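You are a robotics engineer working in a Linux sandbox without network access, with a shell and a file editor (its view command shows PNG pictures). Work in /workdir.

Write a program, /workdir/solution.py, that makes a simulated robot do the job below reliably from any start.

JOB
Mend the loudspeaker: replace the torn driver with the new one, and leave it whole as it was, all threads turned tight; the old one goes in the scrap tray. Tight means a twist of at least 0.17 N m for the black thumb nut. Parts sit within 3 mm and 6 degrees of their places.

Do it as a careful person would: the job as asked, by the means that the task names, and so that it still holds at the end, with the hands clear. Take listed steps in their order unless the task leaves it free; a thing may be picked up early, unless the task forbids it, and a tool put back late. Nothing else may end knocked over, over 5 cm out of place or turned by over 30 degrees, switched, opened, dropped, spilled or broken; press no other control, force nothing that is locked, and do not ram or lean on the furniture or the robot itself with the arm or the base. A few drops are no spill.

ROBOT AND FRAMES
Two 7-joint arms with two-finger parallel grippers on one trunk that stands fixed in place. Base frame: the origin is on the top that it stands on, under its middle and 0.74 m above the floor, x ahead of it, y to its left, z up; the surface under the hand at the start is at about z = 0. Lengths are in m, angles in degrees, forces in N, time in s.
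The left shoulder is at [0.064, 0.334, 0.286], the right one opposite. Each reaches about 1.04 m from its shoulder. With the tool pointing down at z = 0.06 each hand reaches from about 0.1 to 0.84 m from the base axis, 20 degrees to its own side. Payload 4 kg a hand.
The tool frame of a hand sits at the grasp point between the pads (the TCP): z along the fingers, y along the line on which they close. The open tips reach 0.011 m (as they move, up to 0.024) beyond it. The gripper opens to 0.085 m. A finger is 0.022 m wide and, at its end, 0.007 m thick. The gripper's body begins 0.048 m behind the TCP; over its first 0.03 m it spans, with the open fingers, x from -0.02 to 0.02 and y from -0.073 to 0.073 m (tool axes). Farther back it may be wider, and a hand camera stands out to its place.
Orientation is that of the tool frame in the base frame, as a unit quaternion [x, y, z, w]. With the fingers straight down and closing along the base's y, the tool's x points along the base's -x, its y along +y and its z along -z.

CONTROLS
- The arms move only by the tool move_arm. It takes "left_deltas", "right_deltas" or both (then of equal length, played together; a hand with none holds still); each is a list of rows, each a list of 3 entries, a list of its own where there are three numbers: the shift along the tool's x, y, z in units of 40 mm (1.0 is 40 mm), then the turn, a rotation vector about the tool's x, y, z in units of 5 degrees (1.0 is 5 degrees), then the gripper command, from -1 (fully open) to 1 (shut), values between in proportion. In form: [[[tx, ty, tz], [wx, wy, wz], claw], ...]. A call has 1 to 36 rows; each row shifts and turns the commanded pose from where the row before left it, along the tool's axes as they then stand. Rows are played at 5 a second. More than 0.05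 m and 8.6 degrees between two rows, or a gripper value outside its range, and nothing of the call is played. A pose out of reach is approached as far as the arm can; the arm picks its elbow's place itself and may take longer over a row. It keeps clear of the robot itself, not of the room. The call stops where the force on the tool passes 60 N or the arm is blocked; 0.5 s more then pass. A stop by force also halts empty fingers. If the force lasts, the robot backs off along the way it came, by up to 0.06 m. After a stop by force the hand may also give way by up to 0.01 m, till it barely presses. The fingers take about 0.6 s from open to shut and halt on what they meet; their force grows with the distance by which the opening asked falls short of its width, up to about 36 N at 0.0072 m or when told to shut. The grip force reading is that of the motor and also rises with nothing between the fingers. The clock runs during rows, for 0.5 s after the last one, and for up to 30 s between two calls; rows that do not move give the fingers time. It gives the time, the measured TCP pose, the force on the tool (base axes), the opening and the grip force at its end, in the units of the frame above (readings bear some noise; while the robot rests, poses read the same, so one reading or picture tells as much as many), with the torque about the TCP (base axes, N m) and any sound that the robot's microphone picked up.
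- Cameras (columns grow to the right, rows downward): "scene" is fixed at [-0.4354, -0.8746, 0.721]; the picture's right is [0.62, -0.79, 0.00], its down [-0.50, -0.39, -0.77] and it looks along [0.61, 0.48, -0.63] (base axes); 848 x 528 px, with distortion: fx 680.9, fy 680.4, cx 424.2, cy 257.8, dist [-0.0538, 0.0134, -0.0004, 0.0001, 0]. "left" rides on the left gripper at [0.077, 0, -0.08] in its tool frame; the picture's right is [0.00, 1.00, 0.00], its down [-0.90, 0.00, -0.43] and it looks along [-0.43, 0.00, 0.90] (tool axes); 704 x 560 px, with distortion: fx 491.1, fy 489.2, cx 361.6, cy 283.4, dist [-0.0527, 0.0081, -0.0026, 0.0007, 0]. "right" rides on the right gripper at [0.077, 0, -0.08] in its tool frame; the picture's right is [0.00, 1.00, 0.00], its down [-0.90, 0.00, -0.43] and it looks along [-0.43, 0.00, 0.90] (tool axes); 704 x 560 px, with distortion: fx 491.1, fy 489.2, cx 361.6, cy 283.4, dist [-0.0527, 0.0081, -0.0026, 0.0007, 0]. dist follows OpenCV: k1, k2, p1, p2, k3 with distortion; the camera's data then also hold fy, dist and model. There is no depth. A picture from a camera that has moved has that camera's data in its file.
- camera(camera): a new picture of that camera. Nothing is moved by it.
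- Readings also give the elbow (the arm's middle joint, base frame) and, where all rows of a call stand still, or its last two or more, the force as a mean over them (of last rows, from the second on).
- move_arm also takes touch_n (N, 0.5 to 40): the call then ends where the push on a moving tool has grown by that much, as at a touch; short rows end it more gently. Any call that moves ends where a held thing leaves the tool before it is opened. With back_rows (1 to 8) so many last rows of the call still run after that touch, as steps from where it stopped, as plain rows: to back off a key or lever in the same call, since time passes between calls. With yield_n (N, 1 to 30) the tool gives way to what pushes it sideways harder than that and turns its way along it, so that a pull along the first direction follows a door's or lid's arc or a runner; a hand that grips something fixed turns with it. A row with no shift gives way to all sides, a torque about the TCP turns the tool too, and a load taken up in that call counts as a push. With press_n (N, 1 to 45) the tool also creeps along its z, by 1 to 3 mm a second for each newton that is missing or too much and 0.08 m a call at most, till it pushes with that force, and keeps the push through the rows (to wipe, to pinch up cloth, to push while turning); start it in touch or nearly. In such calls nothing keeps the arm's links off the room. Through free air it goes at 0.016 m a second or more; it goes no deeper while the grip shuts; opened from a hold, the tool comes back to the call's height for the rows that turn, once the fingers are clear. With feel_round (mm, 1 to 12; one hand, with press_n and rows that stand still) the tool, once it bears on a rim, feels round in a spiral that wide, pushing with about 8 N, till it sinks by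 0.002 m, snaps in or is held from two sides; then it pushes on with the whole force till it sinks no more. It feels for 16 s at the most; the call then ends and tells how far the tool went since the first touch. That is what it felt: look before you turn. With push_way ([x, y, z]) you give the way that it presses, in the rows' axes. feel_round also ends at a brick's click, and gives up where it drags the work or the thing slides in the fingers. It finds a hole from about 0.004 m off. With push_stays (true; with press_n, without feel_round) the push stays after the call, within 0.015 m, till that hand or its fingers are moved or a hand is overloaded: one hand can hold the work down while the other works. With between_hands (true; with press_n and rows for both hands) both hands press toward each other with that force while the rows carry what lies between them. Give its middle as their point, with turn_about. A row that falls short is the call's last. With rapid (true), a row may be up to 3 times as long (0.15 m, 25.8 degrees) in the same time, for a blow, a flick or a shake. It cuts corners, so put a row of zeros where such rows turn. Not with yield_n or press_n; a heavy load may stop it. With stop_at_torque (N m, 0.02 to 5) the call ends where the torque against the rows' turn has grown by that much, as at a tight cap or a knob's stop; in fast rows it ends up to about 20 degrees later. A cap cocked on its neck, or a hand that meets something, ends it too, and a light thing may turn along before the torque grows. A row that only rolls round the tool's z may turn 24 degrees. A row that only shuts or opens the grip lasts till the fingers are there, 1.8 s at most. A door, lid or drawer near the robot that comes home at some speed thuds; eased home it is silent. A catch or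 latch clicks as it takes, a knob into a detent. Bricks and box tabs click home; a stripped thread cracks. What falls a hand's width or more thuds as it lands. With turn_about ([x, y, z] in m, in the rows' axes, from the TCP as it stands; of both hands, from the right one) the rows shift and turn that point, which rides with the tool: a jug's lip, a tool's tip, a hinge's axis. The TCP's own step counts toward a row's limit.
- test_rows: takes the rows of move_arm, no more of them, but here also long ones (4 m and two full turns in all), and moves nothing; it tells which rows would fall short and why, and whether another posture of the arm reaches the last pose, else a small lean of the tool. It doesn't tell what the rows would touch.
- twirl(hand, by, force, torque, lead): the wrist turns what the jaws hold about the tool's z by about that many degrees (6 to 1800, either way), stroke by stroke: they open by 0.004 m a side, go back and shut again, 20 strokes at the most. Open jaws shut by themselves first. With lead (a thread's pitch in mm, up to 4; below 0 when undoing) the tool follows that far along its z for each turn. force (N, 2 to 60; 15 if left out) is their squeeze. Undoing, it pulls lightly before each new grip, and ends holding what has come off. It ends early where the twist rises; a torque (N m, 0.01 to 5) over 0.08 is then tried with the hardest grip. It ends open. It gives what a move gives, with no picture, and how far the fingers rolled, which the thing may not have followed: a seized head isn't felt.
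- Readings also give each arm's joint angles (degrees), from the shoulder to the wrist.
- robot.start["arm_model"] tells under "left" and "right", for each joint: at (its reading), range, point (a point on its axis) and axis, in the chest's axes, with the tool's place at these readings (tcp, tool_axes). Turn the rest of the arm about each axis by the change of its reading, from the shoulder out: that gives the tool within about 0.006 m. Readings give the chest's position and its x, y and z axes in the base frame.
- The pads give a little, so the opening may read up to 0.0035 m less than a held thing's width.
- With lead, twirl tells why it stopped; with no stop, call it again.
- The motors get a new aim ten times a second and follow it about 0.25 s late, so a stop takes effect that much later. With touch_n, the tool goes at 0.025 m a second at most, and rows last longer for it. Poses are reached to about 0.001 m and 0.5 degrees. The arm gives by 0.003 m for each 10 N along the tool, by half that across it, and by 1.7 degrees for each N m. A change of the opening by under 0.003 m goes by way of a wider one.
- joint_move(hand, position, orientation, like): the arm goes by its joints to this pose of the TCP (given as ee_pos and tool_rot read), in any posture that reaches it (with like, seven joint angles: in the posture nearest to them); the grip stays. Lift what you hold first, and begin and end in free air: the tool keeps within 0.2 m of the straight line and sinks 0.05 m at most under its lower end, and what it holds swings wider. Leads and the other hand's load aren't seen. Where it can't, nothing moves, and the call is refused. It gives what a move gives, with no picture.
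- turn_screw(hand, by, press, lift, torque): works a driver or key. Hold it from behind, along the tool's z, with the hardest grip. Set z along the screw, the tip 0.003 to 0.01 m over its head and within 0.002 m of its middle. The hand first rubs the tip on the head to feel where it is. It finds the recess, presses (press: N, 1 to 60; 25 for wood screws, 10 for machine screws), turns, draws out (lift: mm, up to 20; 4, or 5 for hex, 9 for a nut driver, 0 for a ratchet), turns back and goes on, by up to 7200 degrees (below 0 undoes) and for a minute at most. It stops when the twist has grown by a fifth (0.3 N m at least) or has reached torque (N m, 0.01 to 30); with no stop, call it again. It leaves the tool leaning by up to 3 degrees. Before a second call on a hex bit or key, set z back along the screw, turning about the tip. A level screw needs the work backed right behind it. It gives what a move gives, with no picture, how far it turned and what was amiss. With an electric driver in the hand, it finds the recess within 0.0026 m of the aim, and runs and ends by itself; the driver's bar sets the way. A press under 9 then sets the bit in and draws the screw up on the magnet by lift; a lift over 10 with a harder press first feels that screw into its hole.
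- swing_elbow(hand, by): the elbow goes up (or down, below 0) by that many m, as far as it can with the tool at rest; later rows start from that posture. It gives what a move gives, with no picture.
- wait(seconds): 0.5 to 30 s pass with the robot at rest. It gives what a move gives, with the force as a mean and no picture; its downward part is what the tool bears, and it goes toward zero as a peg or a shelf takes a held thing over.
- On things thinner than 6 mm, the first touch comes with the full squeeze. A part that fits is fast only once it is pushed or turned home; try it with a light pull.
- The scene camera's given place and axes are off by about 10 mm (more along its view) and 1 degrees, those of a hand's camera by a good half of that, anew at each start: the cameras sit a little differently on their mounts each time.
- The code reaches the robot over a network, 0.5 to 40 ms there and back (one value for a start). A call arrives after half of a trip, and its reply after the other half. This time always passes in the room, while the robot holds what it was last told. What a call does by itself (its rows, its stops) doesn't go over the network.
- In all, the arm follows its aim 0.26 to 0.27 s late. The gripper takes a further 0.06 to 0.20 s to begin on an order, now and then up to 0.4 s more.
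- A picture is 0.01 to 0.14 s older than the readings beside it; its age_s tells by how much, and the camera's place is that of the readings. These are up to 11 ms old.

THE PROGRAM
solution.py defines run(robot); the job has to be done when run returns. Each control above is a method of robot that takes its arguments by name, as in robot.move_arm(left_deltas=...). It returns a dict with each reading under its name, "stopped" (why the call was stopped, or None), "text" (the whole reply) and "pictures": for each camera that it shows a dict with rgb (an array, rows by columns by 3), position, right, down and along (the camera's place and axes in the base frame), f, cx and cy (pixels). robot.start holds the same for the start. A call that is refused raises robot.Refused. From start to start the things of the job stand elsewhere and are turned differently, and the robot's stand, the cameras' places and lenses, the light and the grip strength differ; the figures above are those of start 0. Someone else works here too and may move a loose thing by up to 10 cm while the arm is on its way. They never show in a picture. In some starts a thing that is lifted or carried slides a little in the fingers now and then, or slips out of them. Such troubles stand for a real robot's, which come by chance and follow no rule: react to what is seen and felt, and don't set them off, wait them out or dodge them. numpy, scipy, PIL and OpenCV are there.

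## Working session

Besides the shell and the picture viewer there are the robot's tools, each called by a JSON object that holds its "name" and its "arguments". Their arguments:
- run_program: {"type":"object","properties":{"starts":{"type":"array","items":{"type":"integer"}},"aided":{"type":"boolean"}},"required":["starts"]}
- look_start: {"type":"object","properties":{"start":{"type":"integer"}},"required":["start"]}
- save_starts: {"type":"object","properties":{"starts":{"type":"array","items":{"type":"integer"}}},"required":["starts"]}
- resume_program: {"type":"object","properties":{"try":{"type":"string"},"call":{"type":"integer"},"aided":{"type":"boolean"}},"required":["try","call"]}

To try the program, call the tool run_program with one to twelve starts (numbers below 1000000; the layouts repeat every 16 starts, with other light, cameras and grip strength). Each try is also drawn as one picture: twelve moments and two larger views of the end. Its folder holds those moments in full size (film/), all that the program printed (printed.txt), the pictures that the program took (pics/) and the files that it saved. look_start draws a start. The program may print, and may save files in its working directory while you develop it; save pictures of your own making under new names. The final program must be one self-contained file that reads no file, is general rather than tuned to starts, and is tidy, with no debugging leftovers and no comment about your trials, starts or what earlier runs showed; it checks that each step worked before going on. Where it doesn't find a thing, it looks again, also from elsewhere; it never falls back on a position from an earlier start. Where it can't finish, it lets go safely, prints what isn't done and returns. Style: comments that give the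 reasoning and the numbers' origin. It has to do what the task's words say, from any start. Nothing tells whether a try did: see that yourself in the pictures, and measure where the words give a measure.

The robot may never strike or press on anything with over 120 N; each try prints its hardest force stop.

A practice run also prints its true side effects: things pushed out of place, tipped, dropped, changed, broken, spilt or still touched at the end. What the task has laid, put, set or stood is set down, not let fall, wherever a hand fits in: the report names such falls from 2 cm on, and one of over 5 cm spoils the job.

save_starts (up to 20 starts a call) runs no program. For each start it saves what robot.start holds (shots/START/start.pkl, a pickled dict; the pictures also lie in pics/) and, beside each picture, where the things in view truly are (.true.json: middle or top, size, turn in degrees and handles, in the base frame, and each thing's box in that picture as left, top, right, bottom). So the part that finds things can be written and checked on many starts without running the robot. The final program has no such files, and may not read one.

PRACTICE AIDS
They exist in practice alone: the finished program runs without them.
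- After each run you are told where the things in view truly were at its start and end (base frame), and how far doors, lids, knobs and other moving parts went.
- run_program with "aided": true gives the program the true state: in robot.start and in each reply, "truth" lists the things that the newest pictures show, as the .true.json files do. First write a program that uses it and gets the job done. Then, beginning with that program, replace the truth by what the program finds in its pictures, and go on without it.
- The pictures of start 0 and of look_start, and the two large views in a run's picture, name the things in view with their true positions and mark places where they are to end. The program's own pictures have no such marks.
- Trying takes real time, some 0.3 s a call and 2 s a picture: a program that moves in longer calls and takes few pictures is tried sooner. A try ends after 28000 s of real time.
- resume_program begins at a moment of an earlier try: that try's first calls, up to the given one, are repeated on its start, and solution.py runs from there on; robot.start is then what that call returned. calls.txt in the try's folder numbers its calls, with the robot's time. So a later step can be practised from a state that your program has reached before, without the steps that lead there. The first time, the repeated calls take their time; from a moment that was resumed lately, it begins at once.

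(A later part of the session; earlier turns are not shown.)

```bash
cd /workdir; cat dev/src/c_arm.py
```

```text
# ---------------------------------------------------------------- the arms

# Link lengths are those of robot.start["arm_model"]. The elbow folds till the wrist is 0.243
# from the shoulder and stretches till it is 0.735; a few mm of that are left unused.
SHOULDER_Z, UPPER_ARM, FOREARM, HAND = 0.2858, 0.4208, 0.3143, 0.3095
NEAREST, FARTHEST = 0.250, 0.730
COLUMNS = {"left": np.array([0.06, 0.33]), "right": np.array([0.06, -0.33])}
CAMERA = np.array([0.077, 0, -0.0795])
CAMERA_AXES = np.array([[0, -0.903, -0.43], [1, 0, 0], [0, -0.43, 0.903]])
# Radii of balls that hold an arm: four each along upper arm, forearm and hand, and the camera.
BALLS = np.array([46, 46, 46, 70, 46, 46, 46, 50, 50, 60, 75, 60, 40]) / 1000
FULL_OPENING, FINGER_HALF = 0.085, 0.011
SPARE = 0.012    # how much wider than a part the fingers open for it
ROW_TURN = 8.0   # a row may turn the tool by 8.6 degrees


def finger_end(opening):
    """How far the finger ends stand beyond the TCP; they swing on links of 57 mm."""
    return np.sqrt(0.0571 ** 2 - (opening / 2 - 0.0049) ** 2) - 0.0334


def hand_pieces(opening):
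    """The hand as convex pieces in the tool frame; the two fingers come first."""
    end, inner, knuckle = finger_end(opening), opening / 2, 0.0635 + 0.13 * opening
    across = np.linspace(-FINGER_HALF, FINGER_HALF, 5)
    finger = np.concatenate([block(across, (inner, inner + thick), end - up) for up, thick in
                             ((0, 0.007), (0.007, 0.0075), (0.015, 0.0115), (0.026, 0.014), (0.038, 0.014))])
    # A link's outer face gets points 1 cm apart, so that no corner of a thing passes between.
    links = np.concatenate([block(np.linspace(-half, half, 5), out, z) for half, out, z in
                            np.linspace((0.014, inner + 0.027, end - 0.04), (0.02, knuckle, -0.05), 5)]
                           + [block((-0.014, 0.014), inner - 0.004, end - 0.04),
                              block((-0.02, 0.02), 0.01, -0.05), block((-0.02, 0.02), (0.01, knuckle), -0.085)])
    body = np.r_[block((0.065, 0.1), (-0.02, 0, 0.02), (-0.08, -0.115)),   # the camera
                 block(-0.058, (-0.025, 0.025), (-0.085, -0.122)),         # the cable box
                 block(0.085, (-0.047, 0, 0.047), (-0.145, -0.17)),        # the wrist's own camera
                 np.concatenate([circle(0.046, -up, count=8) for up in (0.1, 0.17, 0.24, HAND)])]
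    return [finger, finger * (1, -1, 1), links, links * (1, -1, 1), body]


def placed(points, poses):
    """Points of the tool frame in the base frame, for each of some poses."""
    return np.einsum("pij,nj->pni", down(poses[:, 3], poses[:, 4]), points) + poses[:, None, :3]


def raised(pose, by):
    return pose + np.array([0, 0, by, 0, 0])


def poses_with(point, at, yaw, tilt):
    """The poses that bring a point of the tool frame to at."""
    yaw, tilt = np.broadcast_arrays(np.atleast_1d(yaw), tilt)
    return np.c_[at - (down(yaw, tilt) @ np.asarray(point)[..., None])[..., 0], yaw, tilt]


@dataclass
class Hold:
    """How a part sits in the fingers: its foot in the tool frame, the tool's tilt at which it
    rests as its kind does, and its yaw less the tool's."""
    part: Part
    kind: Kind
    foot: np.ndarray
    tilt: float
    turn: float
    sunk: float = 0.0    # how much deeper than planned it sits
    sure: bool = True    # False if it was not recognised in the last picture

    @classmethod
    def planned(cls, part, tilt, turn=0.0):
        """A tilted finger's corner dips, so it grips higher; but at least the part's top 5 mm."""
        kind = part.kind
        grip = np.clip(kind.floor + FINGER_HALF * abs(np.sin(np.radians(tilt))), kind.grip, kind.height - 0.005)
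        return cls(part, kind, UP * finger_end(kind.width) - down(0, tilt).T @ UP * grip, tilt, turn)

    def righted(self):
        """The same grip on a fallen part, swung about the line on which the fingers close."""
        kind = self.kind.righted()
        tilt = self.tilt + (self.kind.lean - kind.lean) * np.sign(heading(self.turn)[0])
        waist = self.foot + self.axes() @ UP * self.kind.waist
        return Hold(self.part, kind, waist - down(0, tilt).T @ UP * kind.waist, tilt, self.turn)

    def lowest(self):
        """The height of the fingers' lowest corner above the part's foot."""
        return ((hand_pieces(self.kind.width)[0] - self.foot) @ self.axes())[:, 2].min()

    def axes(self):
        return down(0, self.tilt).T @ spin(self.turn)

    def poses(self, foot, yaw):
        return poses_with(self.foot, foot, yaw, self.tilt)

    def hover(self, poses, foot):
        """The poses from which a part is looked at: with the fingers well above it, and over the
        cabinet high enough for it to pass the nuts, whose tops are at 0.125 at the most."""
        return raised(poses, max(0.035, self.kind.height - self.lowest() + 0.012, (0.13 - foot[2]) * (foot[2] > 0.04)))

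    def points(self):
        kind = self.kind
        return drum(kind.radius, 0, kind.height)[::4] @ self.axes().T + self.foot


def fit_hold(picture, hold, tool, place):
    """Correct a hold by a picture of the fingers; False if the part isn't seen in them."""
    kind = hold.kind
    middle = UP * kind.grip    # if it turns in the fingers, it does so about this point

    def pose(values):
        axes = tool @ down(0, values[3]).T @ spin(values[4])
        return axes, place + tool @ values[:3] - axes @ middle

    guess = np.r_[hold.foot + hold.axes() @ middle, hold.tilt, hold.turn]
    # A nut's outline tells its tilt from its distance too poorly for both to be left open.
    loose = np.array([0.003, 0.0005, 0.003, 0.7 if kind is NUT else 2, 3 if kind is GRILLE else 1e-6])
    best, share = None, 0
    if kind is GRILLE:
        match = match_dots(picture, *pose(guess), 0.015)
        if match is not None:
            best, share = fit_dots(picture, pose, guess, loose, *match[2:]), 1
    else:
        for z, x, _ in block((0, 0.004, -0.004, 0.008), (0, 0.004, -0.004), 0):    # it may have slid
            values, fits = fit([picture], kind.outlines, pose, guess + (x, 0, z, 0, 0), loose, 10)
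            if fits > share + 0.05:
                best, share = values, fits
            if share > 0.8:
                break
    if share < FITS:
        return False
    hold.tilt, hold.turn = best[3:]
    hold.foot = best[:3] - hold.axes() @ middle
    hold.sunk = max(Hold.planned(hold.part, hold.tilt).lowest() - hold.lowest(), 0)
    return True


class Arm:
    """One arm. The robot takes steps from the pose that it was last told, which it does not
    report; aim is the estimate of it, kept true by the readings after each free move."""

    def __init__(self, robot, side):
        self.robot, self.side, self.column = robot, side, COLUMNS[side]
        self.hand = 1 if side == "right" else -1    # the arms' joints turn in mirror image
        self.mount = np.zeros(6)                    # the camera's true seat, once measured
        self.tone = None                            # the table's warmth in that camera
        self.bias = np.zeros(3)                     # what the hand's place is more than it reads
        self.hold = None
        self.refused = []                           # poses that are out of reach for now
        self.blocked = []                           # poses that it met something on the way to
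        self.read(robot.start)
        self.opening = min(self.width, FULL_OPENING)
        self.resync()

    def read(self, reply):
        self.place = np.array(reply[self.side + "_ee_pos"]) + self.bias
        self.axes = Rotation.from_quat(reply[self.side + "_tool_rot"]).as_matrix()
        self.width = reply[self.side + "_gripper_width"]
        self.joints = np.array(reply[self.side + "_joint angles"])
        self.elbow = np.array(reply[self.side + "_elbow"])
        self.force = np.array(reply[self.side + "_ft_force"])
        self.torque = reply[self.side + "_wrist_torque"][2]

    def read_camera(self, data):
        """The hand's place reads up to 1.5 mm off, alike for all poses near each other, but the
        place that comes with its camera's picture does not."""
        seen = np.c_[data["right"], data["down"], data["along"]] @ CAMERA_AXES.T
        self.axes = Rotation.from_matrix(seen).as_matrix()
        change = data["position"] - self.axes @ CAMERA - self.place
        self.bias, self.place, self.aim = self.bias + change, self.place + change, (self.aim[0] + change, self.aim[1])

    def measured(self):
        """The pose as read; of its yaws, 360 apart, the one that fits the last joint."""
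        rough = bearing(self.place[:2] - self.column) + self.hand * self.joints[6]
        yaw = rough + wrap(bearing(self.axes[:, 1]) + 90 - rough)
        return np.r_[self.place, yaw, np.degrees(np.arctan2(self.axes[:2, 2] @ heading(yaw), -self.axes[2, 2]))]

    def resync(self):
        self.pose, self.aim, self.trust = self.measured(), (self.place, self.axes), 1.0

    def outward(self, poses):
        return bearing(poses[..., :2] - self.column)

    def unwound(self, poses):
        """The same poses with the yaws that the last joint reaches from its middle."""
        poses = np.array(poses, float)
        poses[..., 3] = self.outward(poses) + wrap(poses[..., 3] - self.outward(poses))
        return poses

    def links(self, poses):
        """Shoulder, elbow (on top), wrist and TCP for each pose."""
        shoulder = np.r_[self.column, SHOULDER_Z]
        reach = poses[:, :3] - HAND * down(poses[:, 3], poses[:, 4])[:, :, 2] - shoulder
        span, out = length(reach), length(reach[:, :2])
        lift = np.arctan2(reach[:, 2], out) + np.arccos(np.clip(
            (span ** 2 + UPPER_ARM ** 2 - FOREARM ** 2) / (2 * span * UPPER_ARM), -1, 1))
        elbow = UPPER_ARM * np.c_[reach[:, :2] * (np.cos(lift) / out)[:, None], np.sin(lift)]
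        return np.stack([0 * reach, elbow, reach, poses[:, :3] - shoulder], 1) + shoulder

    def bones(self, poses):
        """For each pose, the middles of BALLS."""
        links, share = self.links(poses), np.linspace(0.25, 1, 4)[:, None]
        along = links[:, :-1, None] * (1 - share) + links[:, 1:, None] * share
        return np.concatenate([along.reshape(len(poses), 12, 3), placed(CAMERA[None] - UP * 0.03, poses)], 1)

    def strain(self, poses):
        """0 for poses that are easy for the arm, about 1 near its limits and inf beyond."""
        shoulder, elbow, wrist, tcp = np.moveaxis(self.links(poses), 1, 0)
        span = length(wrist - shoulder)
        bend = np.degrees(np.arccos(np.clip(((wrist - elbow) * (tcp - wrist)).sum(1) / FOREARM / HAND, -1, 1)))
        roll = np.abs(wrap(poses[:, 3] - self.outward(poses)))
        cost = (np.maximum(0.30 - span, 0) / 0.05 + np.maximum(span - 0.705, 0) / 0.025
                + np.maximum(25 - bend, 0) / 15 + (roll / 190) ** 4 + (poses[:, 4] / 30) ** 2)
        # The wrist bends by 117 degrees at most and rolls by 175, some of which a tilt uses up.
        able = ((span > NEAREST) & (span < FARTHEST) & (bend > 10) & (bend < 112)
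                & (roll < 161 - np.abs(poses[:, 4])) & (np.abs(self.outward(poses)) < 150))
        for shunned, price in ((self.refused, 5), (self.blocked, np.inf)):
            for pose in shunned:
                apart = length(np.c_[(poses - pose)[:, :3] / 0.06, wrap((poses - pose)[:, 3:]) / (40, 12)])
                cost += np.where(apart < 0.1, price, 0) + 3 * np.exp(-apart ** 2)
        return np.where(able, cost, np.inf)

    def refuse(self, poses, reason):
        self.refused += poses
        raise Replan(reason)

    def effort(self, poses):
        return 2 * length(poses[:, :3] - self.pose[:3]) + np.abs(poses[:, 3] - self.pose[3]) / 400

    def within_reach(self, poses):
        """The poses, raised or lowered as far as the elbow's range asks."""
        wrist = self.links(poses)[:, 2]
        out, high = length(wrist[:, :2] - self.column), wrist[:, 2] - SHOULDER_Z
        lowest = np.where(out < NEAREST + 0.01, np.sqrt(np.maximum((NEAREST + 0.01) ** 2 - out ** 2, 0)), -1)
        highest = np.sqrt(np.maximum((FARTHEST - 0.001) ** 2 - out ** 2, 0))
        return poses + np.outer(np.clip(high, lowest, highest) - high, np.eye(5)[2])

    def rows(self, poses, most=np.inf):
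        """What a row would have to turn by more than most is left to the rows after it."""
        rows, (place, axes) = [], self.aim
        claw = float(np.clip(1 - 2 * self.opening / FULL_OPENING, -1, 1))
        for pose in poses:
            turn = Rotation.from_matrix(axes.T @ down(pose[3], pose[4])).as_rotvec(degrees=True)
            turn /= max(length(turn) / most, 1)
            rows.append([np.round(axes.T @ (pose[:3] - place) / 0.04, 6).tolist(),
                         np.round(turn / 5, 6).tolist(), claw])
            place, axes = pose[:3], axes @ Rotation.from_rotvec(turn, degrees=True).as_matrix()
        return rows

    def first_short(self, poses):
        """The number of the first pose that the robot says it would not reach, or None."""
        reply = self.robot.test_rows(**{self.side + "_deltas": self.rows(poses)})
        short = re.search(r"fall short\D*(\d+)", reply["text"])
        return int(short.group(1)) - 1 if short else None

    def play(self, poses, **options):
        """One row for each pose. True if the touch or torque that options ask for ended it."""
        for first in range(0, len(poses), 36):
            chunk = poses[first:first + 36]
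            reply = self.robot.move_arm(**{self.side + "_deltas": self.rows(chunk, 8.55)}, **options)
            self.read(reply)
            if reply["stopped"]:
                self.resync()
                if "left the tool" in reply["stopped"]:
                    raise Dropped("it left the fingers")
                if "asked" not in reply["stopped"] and "feel_round" not in options:
                    self.blocked.append(self.pose)
                    raise Trouble(reply["stopped"])
                if "touch_n" in options:    # the aim stays on the rows' line, which is upright
                    self.pose = np.r_[chunk[-1][:2], self.place[2], chunk[-1][3:]]
                    self.aim = self.pose[:3], down(*self.pose[3:])
                return True
            self.pose = np.array(chunk[-1])
            self.aim = self.pose[:3], down(*self.pose[3:])
        return False

    def astray(self):
        """Whether the hand is farther from its aim than loads and the last mm explain."""
        return (length(self.place - self.aim[0]) > 0.007
                or Rotation.from_matrix(self.aim[1].T @ self.axes).magnitude() > np.radians(3))

    def steps(self, corners, step, turn=ROW_TURN):
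        """Poses through some corners; the first one only takes up the error of the aim."""
        poses, last = [self.pose], self.pose
        for corner in corners:
            change = corner - last
            count = int(max(length(change[:3]) / step, length(change[3:]) / turn) - 1e-6) + 1
            poses += [last + change * (k + 1) / count for k in range(count)]
            last = corner
        return poses

    def move(self, *corners, step=0.04):
        """Go through free air, and rest long enough for a sharp, true picture."""
        self.play(self.steps(corners, step) + [corners[-1]] * 2)
        if self.astray():
            self.play([corners[-1]] * 4)
        if self.astray() and length(self.force) < 8:    # nothing holds it, so the aim may be wrong
            self.resync()
            self.play(self.steps(corners[-1:], 0.01) + [corners[-1]] * 2)
        if self.astray():
            self.resync()
            raise Trouble(f"the {self.side} arm fell short")
        # Each move ends a fresh half mm off, so a reading counts fully only after a stop.
        place, axes = self.aim
        error = Rotation.from_matrix(axes.T @ self.axes).as_rotvec()
        self.aim = (place + self.trust * (self.place - place),
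                    axes @ Rotation.from_rotvec(self.trust * error).as_matrix())
        self.trust = max(0.3, self.trust / (1 + self.trust))

    def creep(self, z, step=0.0012, force=3.0):
        """Go straight up or down to height z; True if the tool met something on the way.
        A stop comes 0.26 s late, so rows of 1.2 mm add some 5 N to the force."""
        return self.play(self.steps([raised(self.pose, z - self.pose[2])], step), touch_n=force)

    def feel_round(self):
        """Press lightly down and circle, till what bears on a rim sinks into its hole."""
        self.play([self.pose] * 2, press_n=5, feel_round=4, push_way=(-UP @ self.aim[1]).tolist())
        self.resync()

    def twist(self):
        """The torque about the upright. A reading scatters by 0.025 N m, so one that may be
        more than scatter is checked by five more."""
        readings = [self.torque]
        while len(readings) < 6 and abs(readings[0]) > 0.08:
            self.read(self.robot.wait(seconds=0.5))
            readings.append(self.torque)
        return abs(np.mean(readings))

    def grip(self, opening):
        if abs(opening - self.opening) > 1e-4:
            self.opening = opening
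            self.aim, aim = (self.pose[:3], down(*self.pose[3:])), self.aim
            self.play([self.pose])    # a row of zeros lasts till the fingers are there
            self.aim = aim

    def grips(self, kind):
        return self.opening == 0 and -0.004 < self.width - kind.width < 0.003

    def raise_elbow(self):
        """An elbow that has drifted sideways sweeps over things; on top it is out of the way."""
        if length(self.elbow - self.links(self.pose[None])[0, 1]) > 0.1:
            self.read(self.robot.swing_elbow(hand=self.side, by=0.4))
            self.resync()

    def upright(self):
        """The pose, on the hand's side of the column, in which the upper arm stands upright."""
        outward = self.outward(self.pose)
        return np.r_[self.column + FOREARM * heading(outward), SHOULDER_Z + UPPER_ARM - HAND, outward, 0]

    def untwist(self):
        """Turn the first and the third joint against each other, which moves only the upright
        upper arm, till the third is at its middle."""
        self.read(self.robot.joint_move(
            hand=self.side, position=(self.place - self.bias).tolist(),
            orientation=Rotation.from_matrix(self.axes).as_quat().tolist(),
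            like=[self.hand * float(self.outward(self.pose)), 0, 0, 90, 0, 90, 0]))
        self.resync()

    def covers(self):
        """The arm's links as convex pieces, to be left out of other cameras' pictures."""
        joints = [np.r_[self.column, 0.06], np.r_[self.column, SHOULDER_Z], self.elbow,
                  self.place - HAND * self.axes[:, 2], self.place - 0.08 * self.axes[:, 2]]
        ball = np.concatenate([circle(np.cos(a), np.sin(a), count=10) for a in np.radians([-60, -20, 20, 60])])
        return [np.r_[a + radius * ball, b + radius * ball]
                for a, b, radius in zip(joints, joints[1:], (0.06, 0.075, 0.07, 0.09))]
```

```bash
cd /workdir; cat dev/src/d_bench.py dev/src/e_pilot.py
```

```text
# ---------------------------------------------------------------- what is known of the table

CELL, LEVEL = 0.01, 0.035
CORNER = np.array([-0.6, -1.1])
CELLS = block(*[np.arange(count) * CELL + start for count, start in zip((165, 220), CORNER)], 0).reshape(165, 220, 3)
LEVELS = 8       # 0.28 in all; the leaflet, which is the tallest thing, is 0.265 high
HIGH = 0.33      # at this height of the TCP the hand and its load pass over everything
PROBES = np.concatenate([circle(radius, 0, at) for radius in (0.08, 0.12, 0.16, 0.2, 0.25)
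                         for at in (*COLUMNS.values(), (0, 0))])


def from_post(points, at, radius, top):
    return np.maximum(length(points[..., :2] - at[:2]) - radius, points[..., 2] - top)


def from_edges(points, pose, half):
    return (np.abs((points[..., :2] - pose[:2]) @ spin(pose[2])[:2, :2]) - half).max(-1)


def from_pole(points):
    """The pole between the arms leans back by 15 degrees."""
    lean = np.clip(points[..., 2] - 0.08, 0, 0.8) * np.tan(np.radians(15))
    return np.hypot(points[..., 0] + lean, points[..., 1]) - 0.025


def from_stands(points):
    """Distance to the arms' columns, and to the pole with its foot and bracket."""
    return np.min([*(from_post(points, at, 0.047, 0.34) for at in COLUMNS.values()),
                   from_pole(points), from_post(points, np.zeros(2), 0.047, 0.07),
                   np.maximum(from_edges(points, np.array([-0.03, 0, 0]), (0.095, 0.033)), points[..., 2] - 0.12)], 0)


STANDS = [drum(0.05, 0, 0.07), block((-0.125, 0.065), (-0.035, 0.035), (0.07, 0.12)),
          np.r_[circle(0.028, 0.08), circle(0.028, 0.88, (-0.214, 0))]]    # as pictures show them


def signed_distance(inside):
    return CELL * (ndimage.distance_transform_edt(inside) - ndimage.distance_transform_edt(~inside))


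def cell_of(points):
    index = np.clip(np.rint((points[..., :2] - CORNER) / CELL).astype(int), 0, np.array(CELLS.shape[:2]) - 1)
    return index[..., 0], index[..., 1]


class Bench:
    """Where the things of the job are, and a map of the rest: the space that a camera has
    looked through onto bare table is empty, and all other space is suspect."""

    def __init__(self, open_spots):
        self.nuts = [Part(f"nut {k + 1}", NUT, np.r_[stud, NUT.seat]) for k, stud in enumerate(STUDS)]
        self.grille = Part("the grille", GRILLE, UP * GRILLE.seat)
        self.ring = Part("the spacer ring", RING, UP * RING.seat)
        self.torn = Part("the torn driver", DRIVER, UP * DRIVER.seat)
        self.new = Part("the new driver", DRIVER, UP * DRIVER.seat, mounted=False)
        self.parts = [*self.nuts, self.grille, self.ring, self.torn, self.new]
        self.cabinet = self.tray = None    # each (x, y, yaw)
        self.open_spots = open_spots       # places that are known to be clear of the wall
        self.empty = np.zeros((LEVELS, *CELLS.shape[:2]), bool)
        self.covered = np.ones(CELLS.shape[:2], bool)    # as the steepest look at a cell had it
        self.steepest = np.zeros(CELLS.shape[:2])
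        self.shunned = []                  # spots that turned out not to be bare
        self.refresh()

    def in_cabinet(self, socket):
        return np.r_[self.cabinet[:2], 0] + spin(self.cabinet[2]) @ socket

    def set_cabinet(self, pose):
        self.cabinet = pose
        for part in self.parts:
            if part.mounted:
                part.foot, part.yaw = self.in_cabinet(part.socket), pose[2]

    def ground(self, points):
        """The height at which a loose part would rest."""
        return (CABINET_TOP * (from_edges(points, self.cabinet, CABINET_HALF) < 0)
                + TRAY_FLOOR * (from_edges(points, self.tray, TRAY_HALF) < 0))

    def loose(self):
        return [part for part in self.parts if not part.mounted and part.foot is not None]

    def carve(self, picture, table):
        """The leaflet is a leaning sheet. A slanting look finds table under it, so the steepest
        one decides; and edge-on it is a mere line, so the table's rim counts only low down."""
        steep = picture.shows(CELLS) * picture.place[2] / length(CELLS - picture.place)
        self.covered = np.where(steep > self.steepest, picture.sample(table, CELLS) == 0, self.covered)
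        self.steepest = np.maximum(steep, self.steepest)
        inner = cv2.erode(table.astype(np.uint8), np.ones((15, 15), np.uint8))
        for level in range(LEVELS):
            self.empty[level] |= picture.sample(inner if level else table, CELLS + UP * level * LEVEL) > 0

    def footprints(self, margin):
        """The cells on or beside the things whose shape is known."""
        near = from_stands(CELLS + UP * 0.05) < margin
        if self.cabinet is not None:
            near |= from_edges(CELLS, self.cabinet, CABINET_HALF + 0.014) < margin
        if self.tray is not None:
            near |= from_edges(CELLS, self.tray, TRAY_HALF) < margin
        for part in self.loose():
            near |= from_post(CELLS, part.foot, part.kind.radius, 1) < margin
        return near

    def refresh(self):
        """Work out, level by level, how far each cell is from suspect space."""
        known = self.footprints(0.025)
        # What covers a patch 0.1 wide is none of the parts, nor its shadow.
        covered = (self.covered | ndimage.binary_closing(self.covered)) & ~known
        self.large = covered & (signed_distance(signed_distance(covered) > 0.05) > -0.08)
        self.bare = ndimage.binary_opening(ndimage.binary_closing(self.empty[0]) & ~self.large, iterations=2)
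        # Over all things only the wall is in the way, and it lies beyond the table's edge.
        # A hand, which is 0.08 wide each way, fits where it started and over the job's things,
        # and an arm is mounted with room for its shoulder to turn.
        roomy = [*self.open_spots, *(part.foot for part in self.loose()), *[self.tray] * (self.tray is not None)]
        room = [circle(radius, 0, at[:2], 12)[:, :2]
                for radius, places in ((0.08, roomy), (0.13, COLUMNS.values())) for at in places]
        if self.cabinet is not None:
            patches, _ = ndimage.label(self.bare | known)
            self.bare &= patches == patches[cell_of(self.cabinet)]
            room += [circle(0.18, 0, self.cabinet[:2], 12)[:, :2], CELLS[self.bare][:, :2]]
        corners = np.stack(cell_of(np.concatenate(room))[::-1], 1).astype(np.int32)
        room = cv2.fillConvexPoly(np.zeros(CELLS.shape[:2], np.uint8), cv2.convexHull(corners), 1) > 0
        # Small things don't overhang, so what is empty low down is empty higher up as well.
        clear = ndimage.binary_closing(np.logical_or.accumulate(self.empty | known, 0), np.ones((1, 3, 3)), 2)
        clear[:, self.large] = False
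        clear[1:] |= self.empty[1:]
        self.leeway = np.array([signed_distance(level & room) for level in [*clear, room]])

    def suspicion(self, points):
        """How near some points come to suspect space: 0 at 2 cm from it, 1 at 3 cm within."""
        level = np.clip((points[..., 2] / LEVEL).astype(int), 0, LEVELS)
        return np.maximum(0.02 - self.leeway[(level, *cell_of(points))].min(-1), 0) / 0.05

    def gaps(self, points, but):
        """For each known thing but one, how far the points are from it."""
        yield points[..., 2]
        if self.cabinet is not None:
            yield np.maximum(from_edges(points, self.cabinet, CABINET_HALF + 0.002), points[..., 2] - CABINET_TOP)
            yield from_post(points, self.in_cabinet(np.array([0, -0.06, 0])), 0.028, 0.045)    # terminals
            # A stud is thin enough to pass between the hand's points, so it is taken larger.
            for stud in STUDS:
                yield from_post(points, self.in_cabinet(np.r_[stud, 0]), 0.006, STUD_TOP + 0.008)
        if self.tray is not None:
            yield np.maximum(np.abs(from_edges(points, self.tray, TRAY_HALF - 0.003)) - 0.004,
                             points[..., 2] - TRAY_RIM)
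        for part in self.parts:
            # Ring and driver lie within the studs, and the fingers go round them.
            if part is not but and part.foot is not None and (not part.mounted or part.kind in (NUT, GRILLE)):
                radius = GRILLE.width / 2 if part.kind is GRILLE and part.mounted else part.kind.radius
                yield from_post(points, part.foot, radius, part.foot[2] + part.kind.height)

    def beyond(self, poses):
        """How far the hand stands out of the room that is known to be clear of the wall."""
        points = placed(np.concatenate(hand_pieces(FULL_OPENING)), np.array(poses))
        return np.maximum(-self.leeway[(LEVELS, *cell_of(points))].min(1) - 0.015, 0)

    def walled(self, links):
        """The cost of elbow and wrist being near where the wall may be. They are 0.07 and 0.05
        in radius, and the elbow drifts by up to 0.07."""
        leeway = self.leeway[(LEVELS, *cell_of(links[:, 1:3]))]
        return ((np.maximum((0.14, 0.08) - leeway, 0) / 0.025) ** 2).sum(1)

    def hazard(self, poses, opening, but=None, load=None, venture=0.0):
        """The cost of the hand's nearness to things at each pose, inf where it would touch.
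        load is points, in the tool frame, of what it carries; venture is how far it may be
        beyond the known room if nothing else will do."""
        if not len(poses):
            return np.zeros(0)
        points = placed(np.concatenate(hand_pieces(opening) + ([] if load is None else [load])), poses)
        stands = from_stands(points).min(1)
        cost = np.where(stands > 0.004, 2 * (np.maximum(0.06 - stands, 0) / 0.04) ** 2, np.inf)
        for gap in self.gaps(points, but):
            gap = gap.min(1)
            cost += np.where(gap > 0.0008, (np.maximum(0.02 - gap, 0) / 0.02) ** 2, np.inf)
        beyond = self.beyond(poses)
        suspicion = self.suspicion(points)
        cost += 2 * suspicion + 10 * np.clip(suspicion - 0.6, 0, 1) + 20 * (beyond > 0)
        return np.where(beyond > venture, np.inf, cost)

    def screens(self, eyes, target):
        """For some places of a camera: 0 if cabinet and robot leave target in the clear, and
        up to 1 as they come near to hiding it."""
        points = target + (eyes - target)[:, None] * np.linspace(0.05, 1, 20)[:, None]
        gaps = from_stands(points)
        if self.cabinet is not None and from_edges(target, self.cabinet, CABINET_HALF) > 0:
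            gaps = np.minimum(gaps, np.maximum(from_edges(points, self.cabinet, CABINET_HALF), points[..., 2] - 0.1))
        return np.clip(1 - gaps.min(1) / 0.03, 0, 1)

    def spots(self, kind):
        """Bare places to park a part, and what speaks against each: little room round it, a
        long way from the cabinet, or something unknown in between (the leaflet's far side)."""
        rim = signed_distance(self.bare | self.footprints(0.02))[::2, ::2].ravel() - kind.radius
        room = signed_distance(~self.footprints(0))[::2, ::2].ravel() - kind.radius
        cells = CELLS[::2, ::2].reshape(-1, 3)
        good = self.bare[::2, ::2].ravel() & (rim > 0.015) & (room > 0.025)
        for spot in self.shunned:
            good &= length(cells - spot) > 0.05
        cells, rim, room = cells[good], rim[good], room[good]
        way = np.r_[self.cabinet[:2], 0] - cells
        between = self.leeway[0][cell_of(cells[:, None] + way[:, None] * np.linspace(0, 1, 20)[:, None])].min(1)
        cost = (np.maximum(0.07 - rim, 0) / 0.03 + np.maximum(0.06 - room, 0) / 0.02
                + np.maximum(0.14 - from_stands(cells), 0) / 0.04 + 3 * length(way) + np.maximum(-between, 0) / 0.01)
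        chosen = []
        for index in np.argsort(cost):
            if len(chosen) < 40 and (length(cells[chosen] - cells[index]) > 0.035).all():
                chosen.append(index)
        return cells[chosen], cost[chosen]


# ---------------------------------------------------------------- getting about

def persist(action):
    """Plan and try an action until the robot agrees that its poses are in reach."""
    for _ in range(25):
        try:
            return action()
        except Replan:
            pass
    raise NoWay("no arm gets there")


class Pilot:
    """Takes the hands from place to place, clear of the things and of each other."""

    def __init__(self, robot):
        self.robot = robot
        self.arms = [Arm(robot, side) for side in COLUMNS]
        self.busy = None    # the arm that moved last
        self.bench = Bench([arm.place[:2] for arm in self.arms]
                           + [np.array(robot.start["pictures"]["scene"]["position"][:2])])

    def other(self, arm):
        return self.arms[arm is self.arms[0]]

    def cost(self, arm, poses, opening, **options):
        """What speaks against each pose: the arm's strain, the hand or the elbow being near
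        things, and the arm being near the pole or the other arm's shoulder."""
        cost = arm.strain(poses)
        able = np.isfinite(cost)
        links = arm.links(poses[able])
        apart = length(links[:, 2, :2] - self.other(arm).column)
        cost[able] += (self.bench.hazard(poses[able], opening, **options)
                       + self.bench.walled(links) + (np.maximum(0.25 - apart, 0) / 0.1) ** 2
                       + (np.maximum(0.17 - from_pole(arm.bones(poses[able])).min(1), 0) / 0.06) ** 2)
        return cost

    def crowding(self, arm, poses, others):
        """The cost of an arm's nearness, at each pose, to the other arm at any of its poses."""
        own, theirs = arm.bones(np.array(poses)), self.other(arm).bones(np.array(others))
        gaps = np.min([cKDTree(theirs[:, k]).query(own)[0] - radius for k, radius in enumerate(BALLS)], 0) - BALLS
        return np.where(gaps.min(1) > 0.012, ((np.maximum(0.15 - gaps, 0) / 0.05) ** 2).mean(1), np.inf)

    def route(self, arm, start, goal, others=()):
        """The way up, round the arm's column and down again, no higher than it has to be, and
        clear of the other arm if that has to stay in some poses."""
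        def polar(pose):
            outward = arm.outward(pose)
            return np.r_[length(pose[:2] - arm.column), outward, pose[2], pose[3] - outward, pose[4]]

        apart = length(goal[:3] - start[:3])
        share = np.linspace(0, 1, int(max(apart / 0.025, length(goal[3:] - start[3:]) / 6)) + 2)[:, None]
        # The hand turns in the middle of the way, since there may be little room at its ends.
        late = np.clip(1.5 * share - 0.25, 0, 1)
        radius, angle, z, roll, tilt = (polar(start) + np.c_[share, share, share, late, late]
                                        * (polar(goal) - polar(start))).T
        swell = np.minimum(1.3 * np.sin(np.pi * share[:, 0]), 1)
        load = arm.hold.points() if arm.hold else None
        venture = 1.5 * self.bench.beyond([start, goal]).max()
        best, least = None, np.inf
        # At 0.2 the hand passes over cabinet and nuts. A load is carried as low as it can be.
        for height in (0, *[max(start[2], goal[2])] * bool(arm.hold), 0.2, 0.26, HIGH)[int(apart > 0.03):]:
            for bulge in (0, 0.06, -0.06, 0.12, -0.12, 0.2, -0.2):
                detour, out = 4 * height + 5 * abs(bulge), radius + bulge * swell
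                if detour >= least or out.min() < min(radius.min(), 0.15):
                    continue
                way = arm.within_reach(np.c_[arm.column + out[:, None] * heading(angle),
                                             np.maximum(z, height), roll + angle, tilt])
                hazard = self.bench.hazard(way, arm.width, load=load, venture=venture)
                if others:
                    hazard += self.crowding(arm, way, others)
                if np.isinf(hazard[0]):    # it has to get away from where it is
                    hazard[:np.isfinite(hazard).argmax()] = 5
                cost = hazard + 0.3 * np.minimum(arm.strain(way), 20) + self.bench.walled(arm.links(way))
                if detour + (cost.max() + cost.mean()) / 2 < least:
                    best, least = [*way, way[-1], goal], detour + (cost.max() + cost.mean()) / 2
        if best is None:
            arm.refuse([goal], "no way is clear")
        return [best[0], *best]    # the doubled poses keep the arm from cutting the corners

    def drive(self, arm, way, onward=()):
        """Go along a way, if it and the poses that are to follow are in reach."""
        legs = [leg for leg in (way, list(onward)) if leg]
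        rows = [(leg[k], leg[-1]) for leg in legs
                for k in np.unique(np.linspace(0, len(leg) - 1, 36 // len(legs)).astype(int))]
        short = arm.first_short([pose for pose, _ in rows])
        if short is not None:
            arm.refuse(rows[short], "the robot would fall short")
        arm.trust = 1.0    # a small error in the aim's axes adds up over a long way
        beyond = self.bench.beyond(way)
        sure = np.r_[beyond > beyond[0] + 0.005, True].argmax()    # the rest is gone by touch
        try:
            arm.move(*way[:sure])
            # Loads and scatter make up 4 N at the most.
            if length(arm.force) > 10 or (way[sure:] and arm.play(arm.steps(way[sure:], 0.002), touch_n=4)):
                raise Trouble(f"the {arm.side} hand touches something")
        except Dropped:
            raise
        except Trouble:
            arm.blocked.append(way[-1])
            arm.resync()
            gone = length(np.array(way)[:, :3] - arm.place).argmin()
            arm.move(*way[gone::-1][:6])
            raise
        arm.raise_elbow()

    def make_room(self, arm, poses):
        """Take the other arm aside if these poses come near it; False if it finds no place."""
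        idle = self.other(arm)
        angle, radius, z = block(np.arange(-120, 121, 10), (0.24, 0.31, 0.38, 0.46, 0.55), (HIGH, 0.42)).T
        stands = np.r_[[idle.pose], np.c_[idle.column + radius[:, None] * heading(angle), z, angle, 0 * z]]
        crowding = self.crowding(idle, stands, poses)
        if crowding[0] < 0.2:
            return True
        cost = 2 * crowding + 0.5 * self.cost(idle, stands, idle.width, venture=0.12) + 0.3 * idle.effort(stands)
        cost[0] = min(cost[0], 2 * crowding[0] + 3) - 0.5
        for index in np.argsort(cost)[:25]:
            if cost[index] < cost[0]:
                with suppress(Replan):
                    self.drive(idle, self.route(idle, idle.pose, stands[index], [arm.pose]))
                    return True
        return np.isfinite(cost[0])

    def travel(self, arm, goal, onward=()):
        """Go to goal, with the other arm out of the way of that and of the poses to follow."""
        # Working close to its column, an arm may end up with two joints half a turn round,
        # near their ends. From there much is out of its reach.
        if abs(arm.joints[2]) > 100 and length(goal[:3] - arm.pose[:3]) > 0.08:
            with suppress(Replan, self.robot.Refused):
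                self.go(arm, arm.upright())
                arm.untwist()
        self.go(arm, goal, onward)

    def go(self, arm, goal, onward=()):
        def drive_to(pose, then=()):
            self.drive(arm, self.route(arm, arm.pose, pose, [self.other(arm).pose]), then)

        def has_room():
            return self.make_room(arm, [*self.route(arm, arm.pose, goal)[3:], *onward])
        if not has_room():
            with suppress(Replan):    # this arm may itself be what bars the other's way
                drive_to(arm.upright())
            if not has_room():
                arm.refuse([goal], "the other arm is in the way")
        drive_to(goal, onward)
        self.busy = arm

    def rise(self, arm, z):
        """Go straight up to height z, or as far as the arm reaches."""
        if arm.pose[2] < z:
            arm.move(arm.within_reach(raised(arm.pose, z - arm.pose[2])[None])[0], step=0.02)
```

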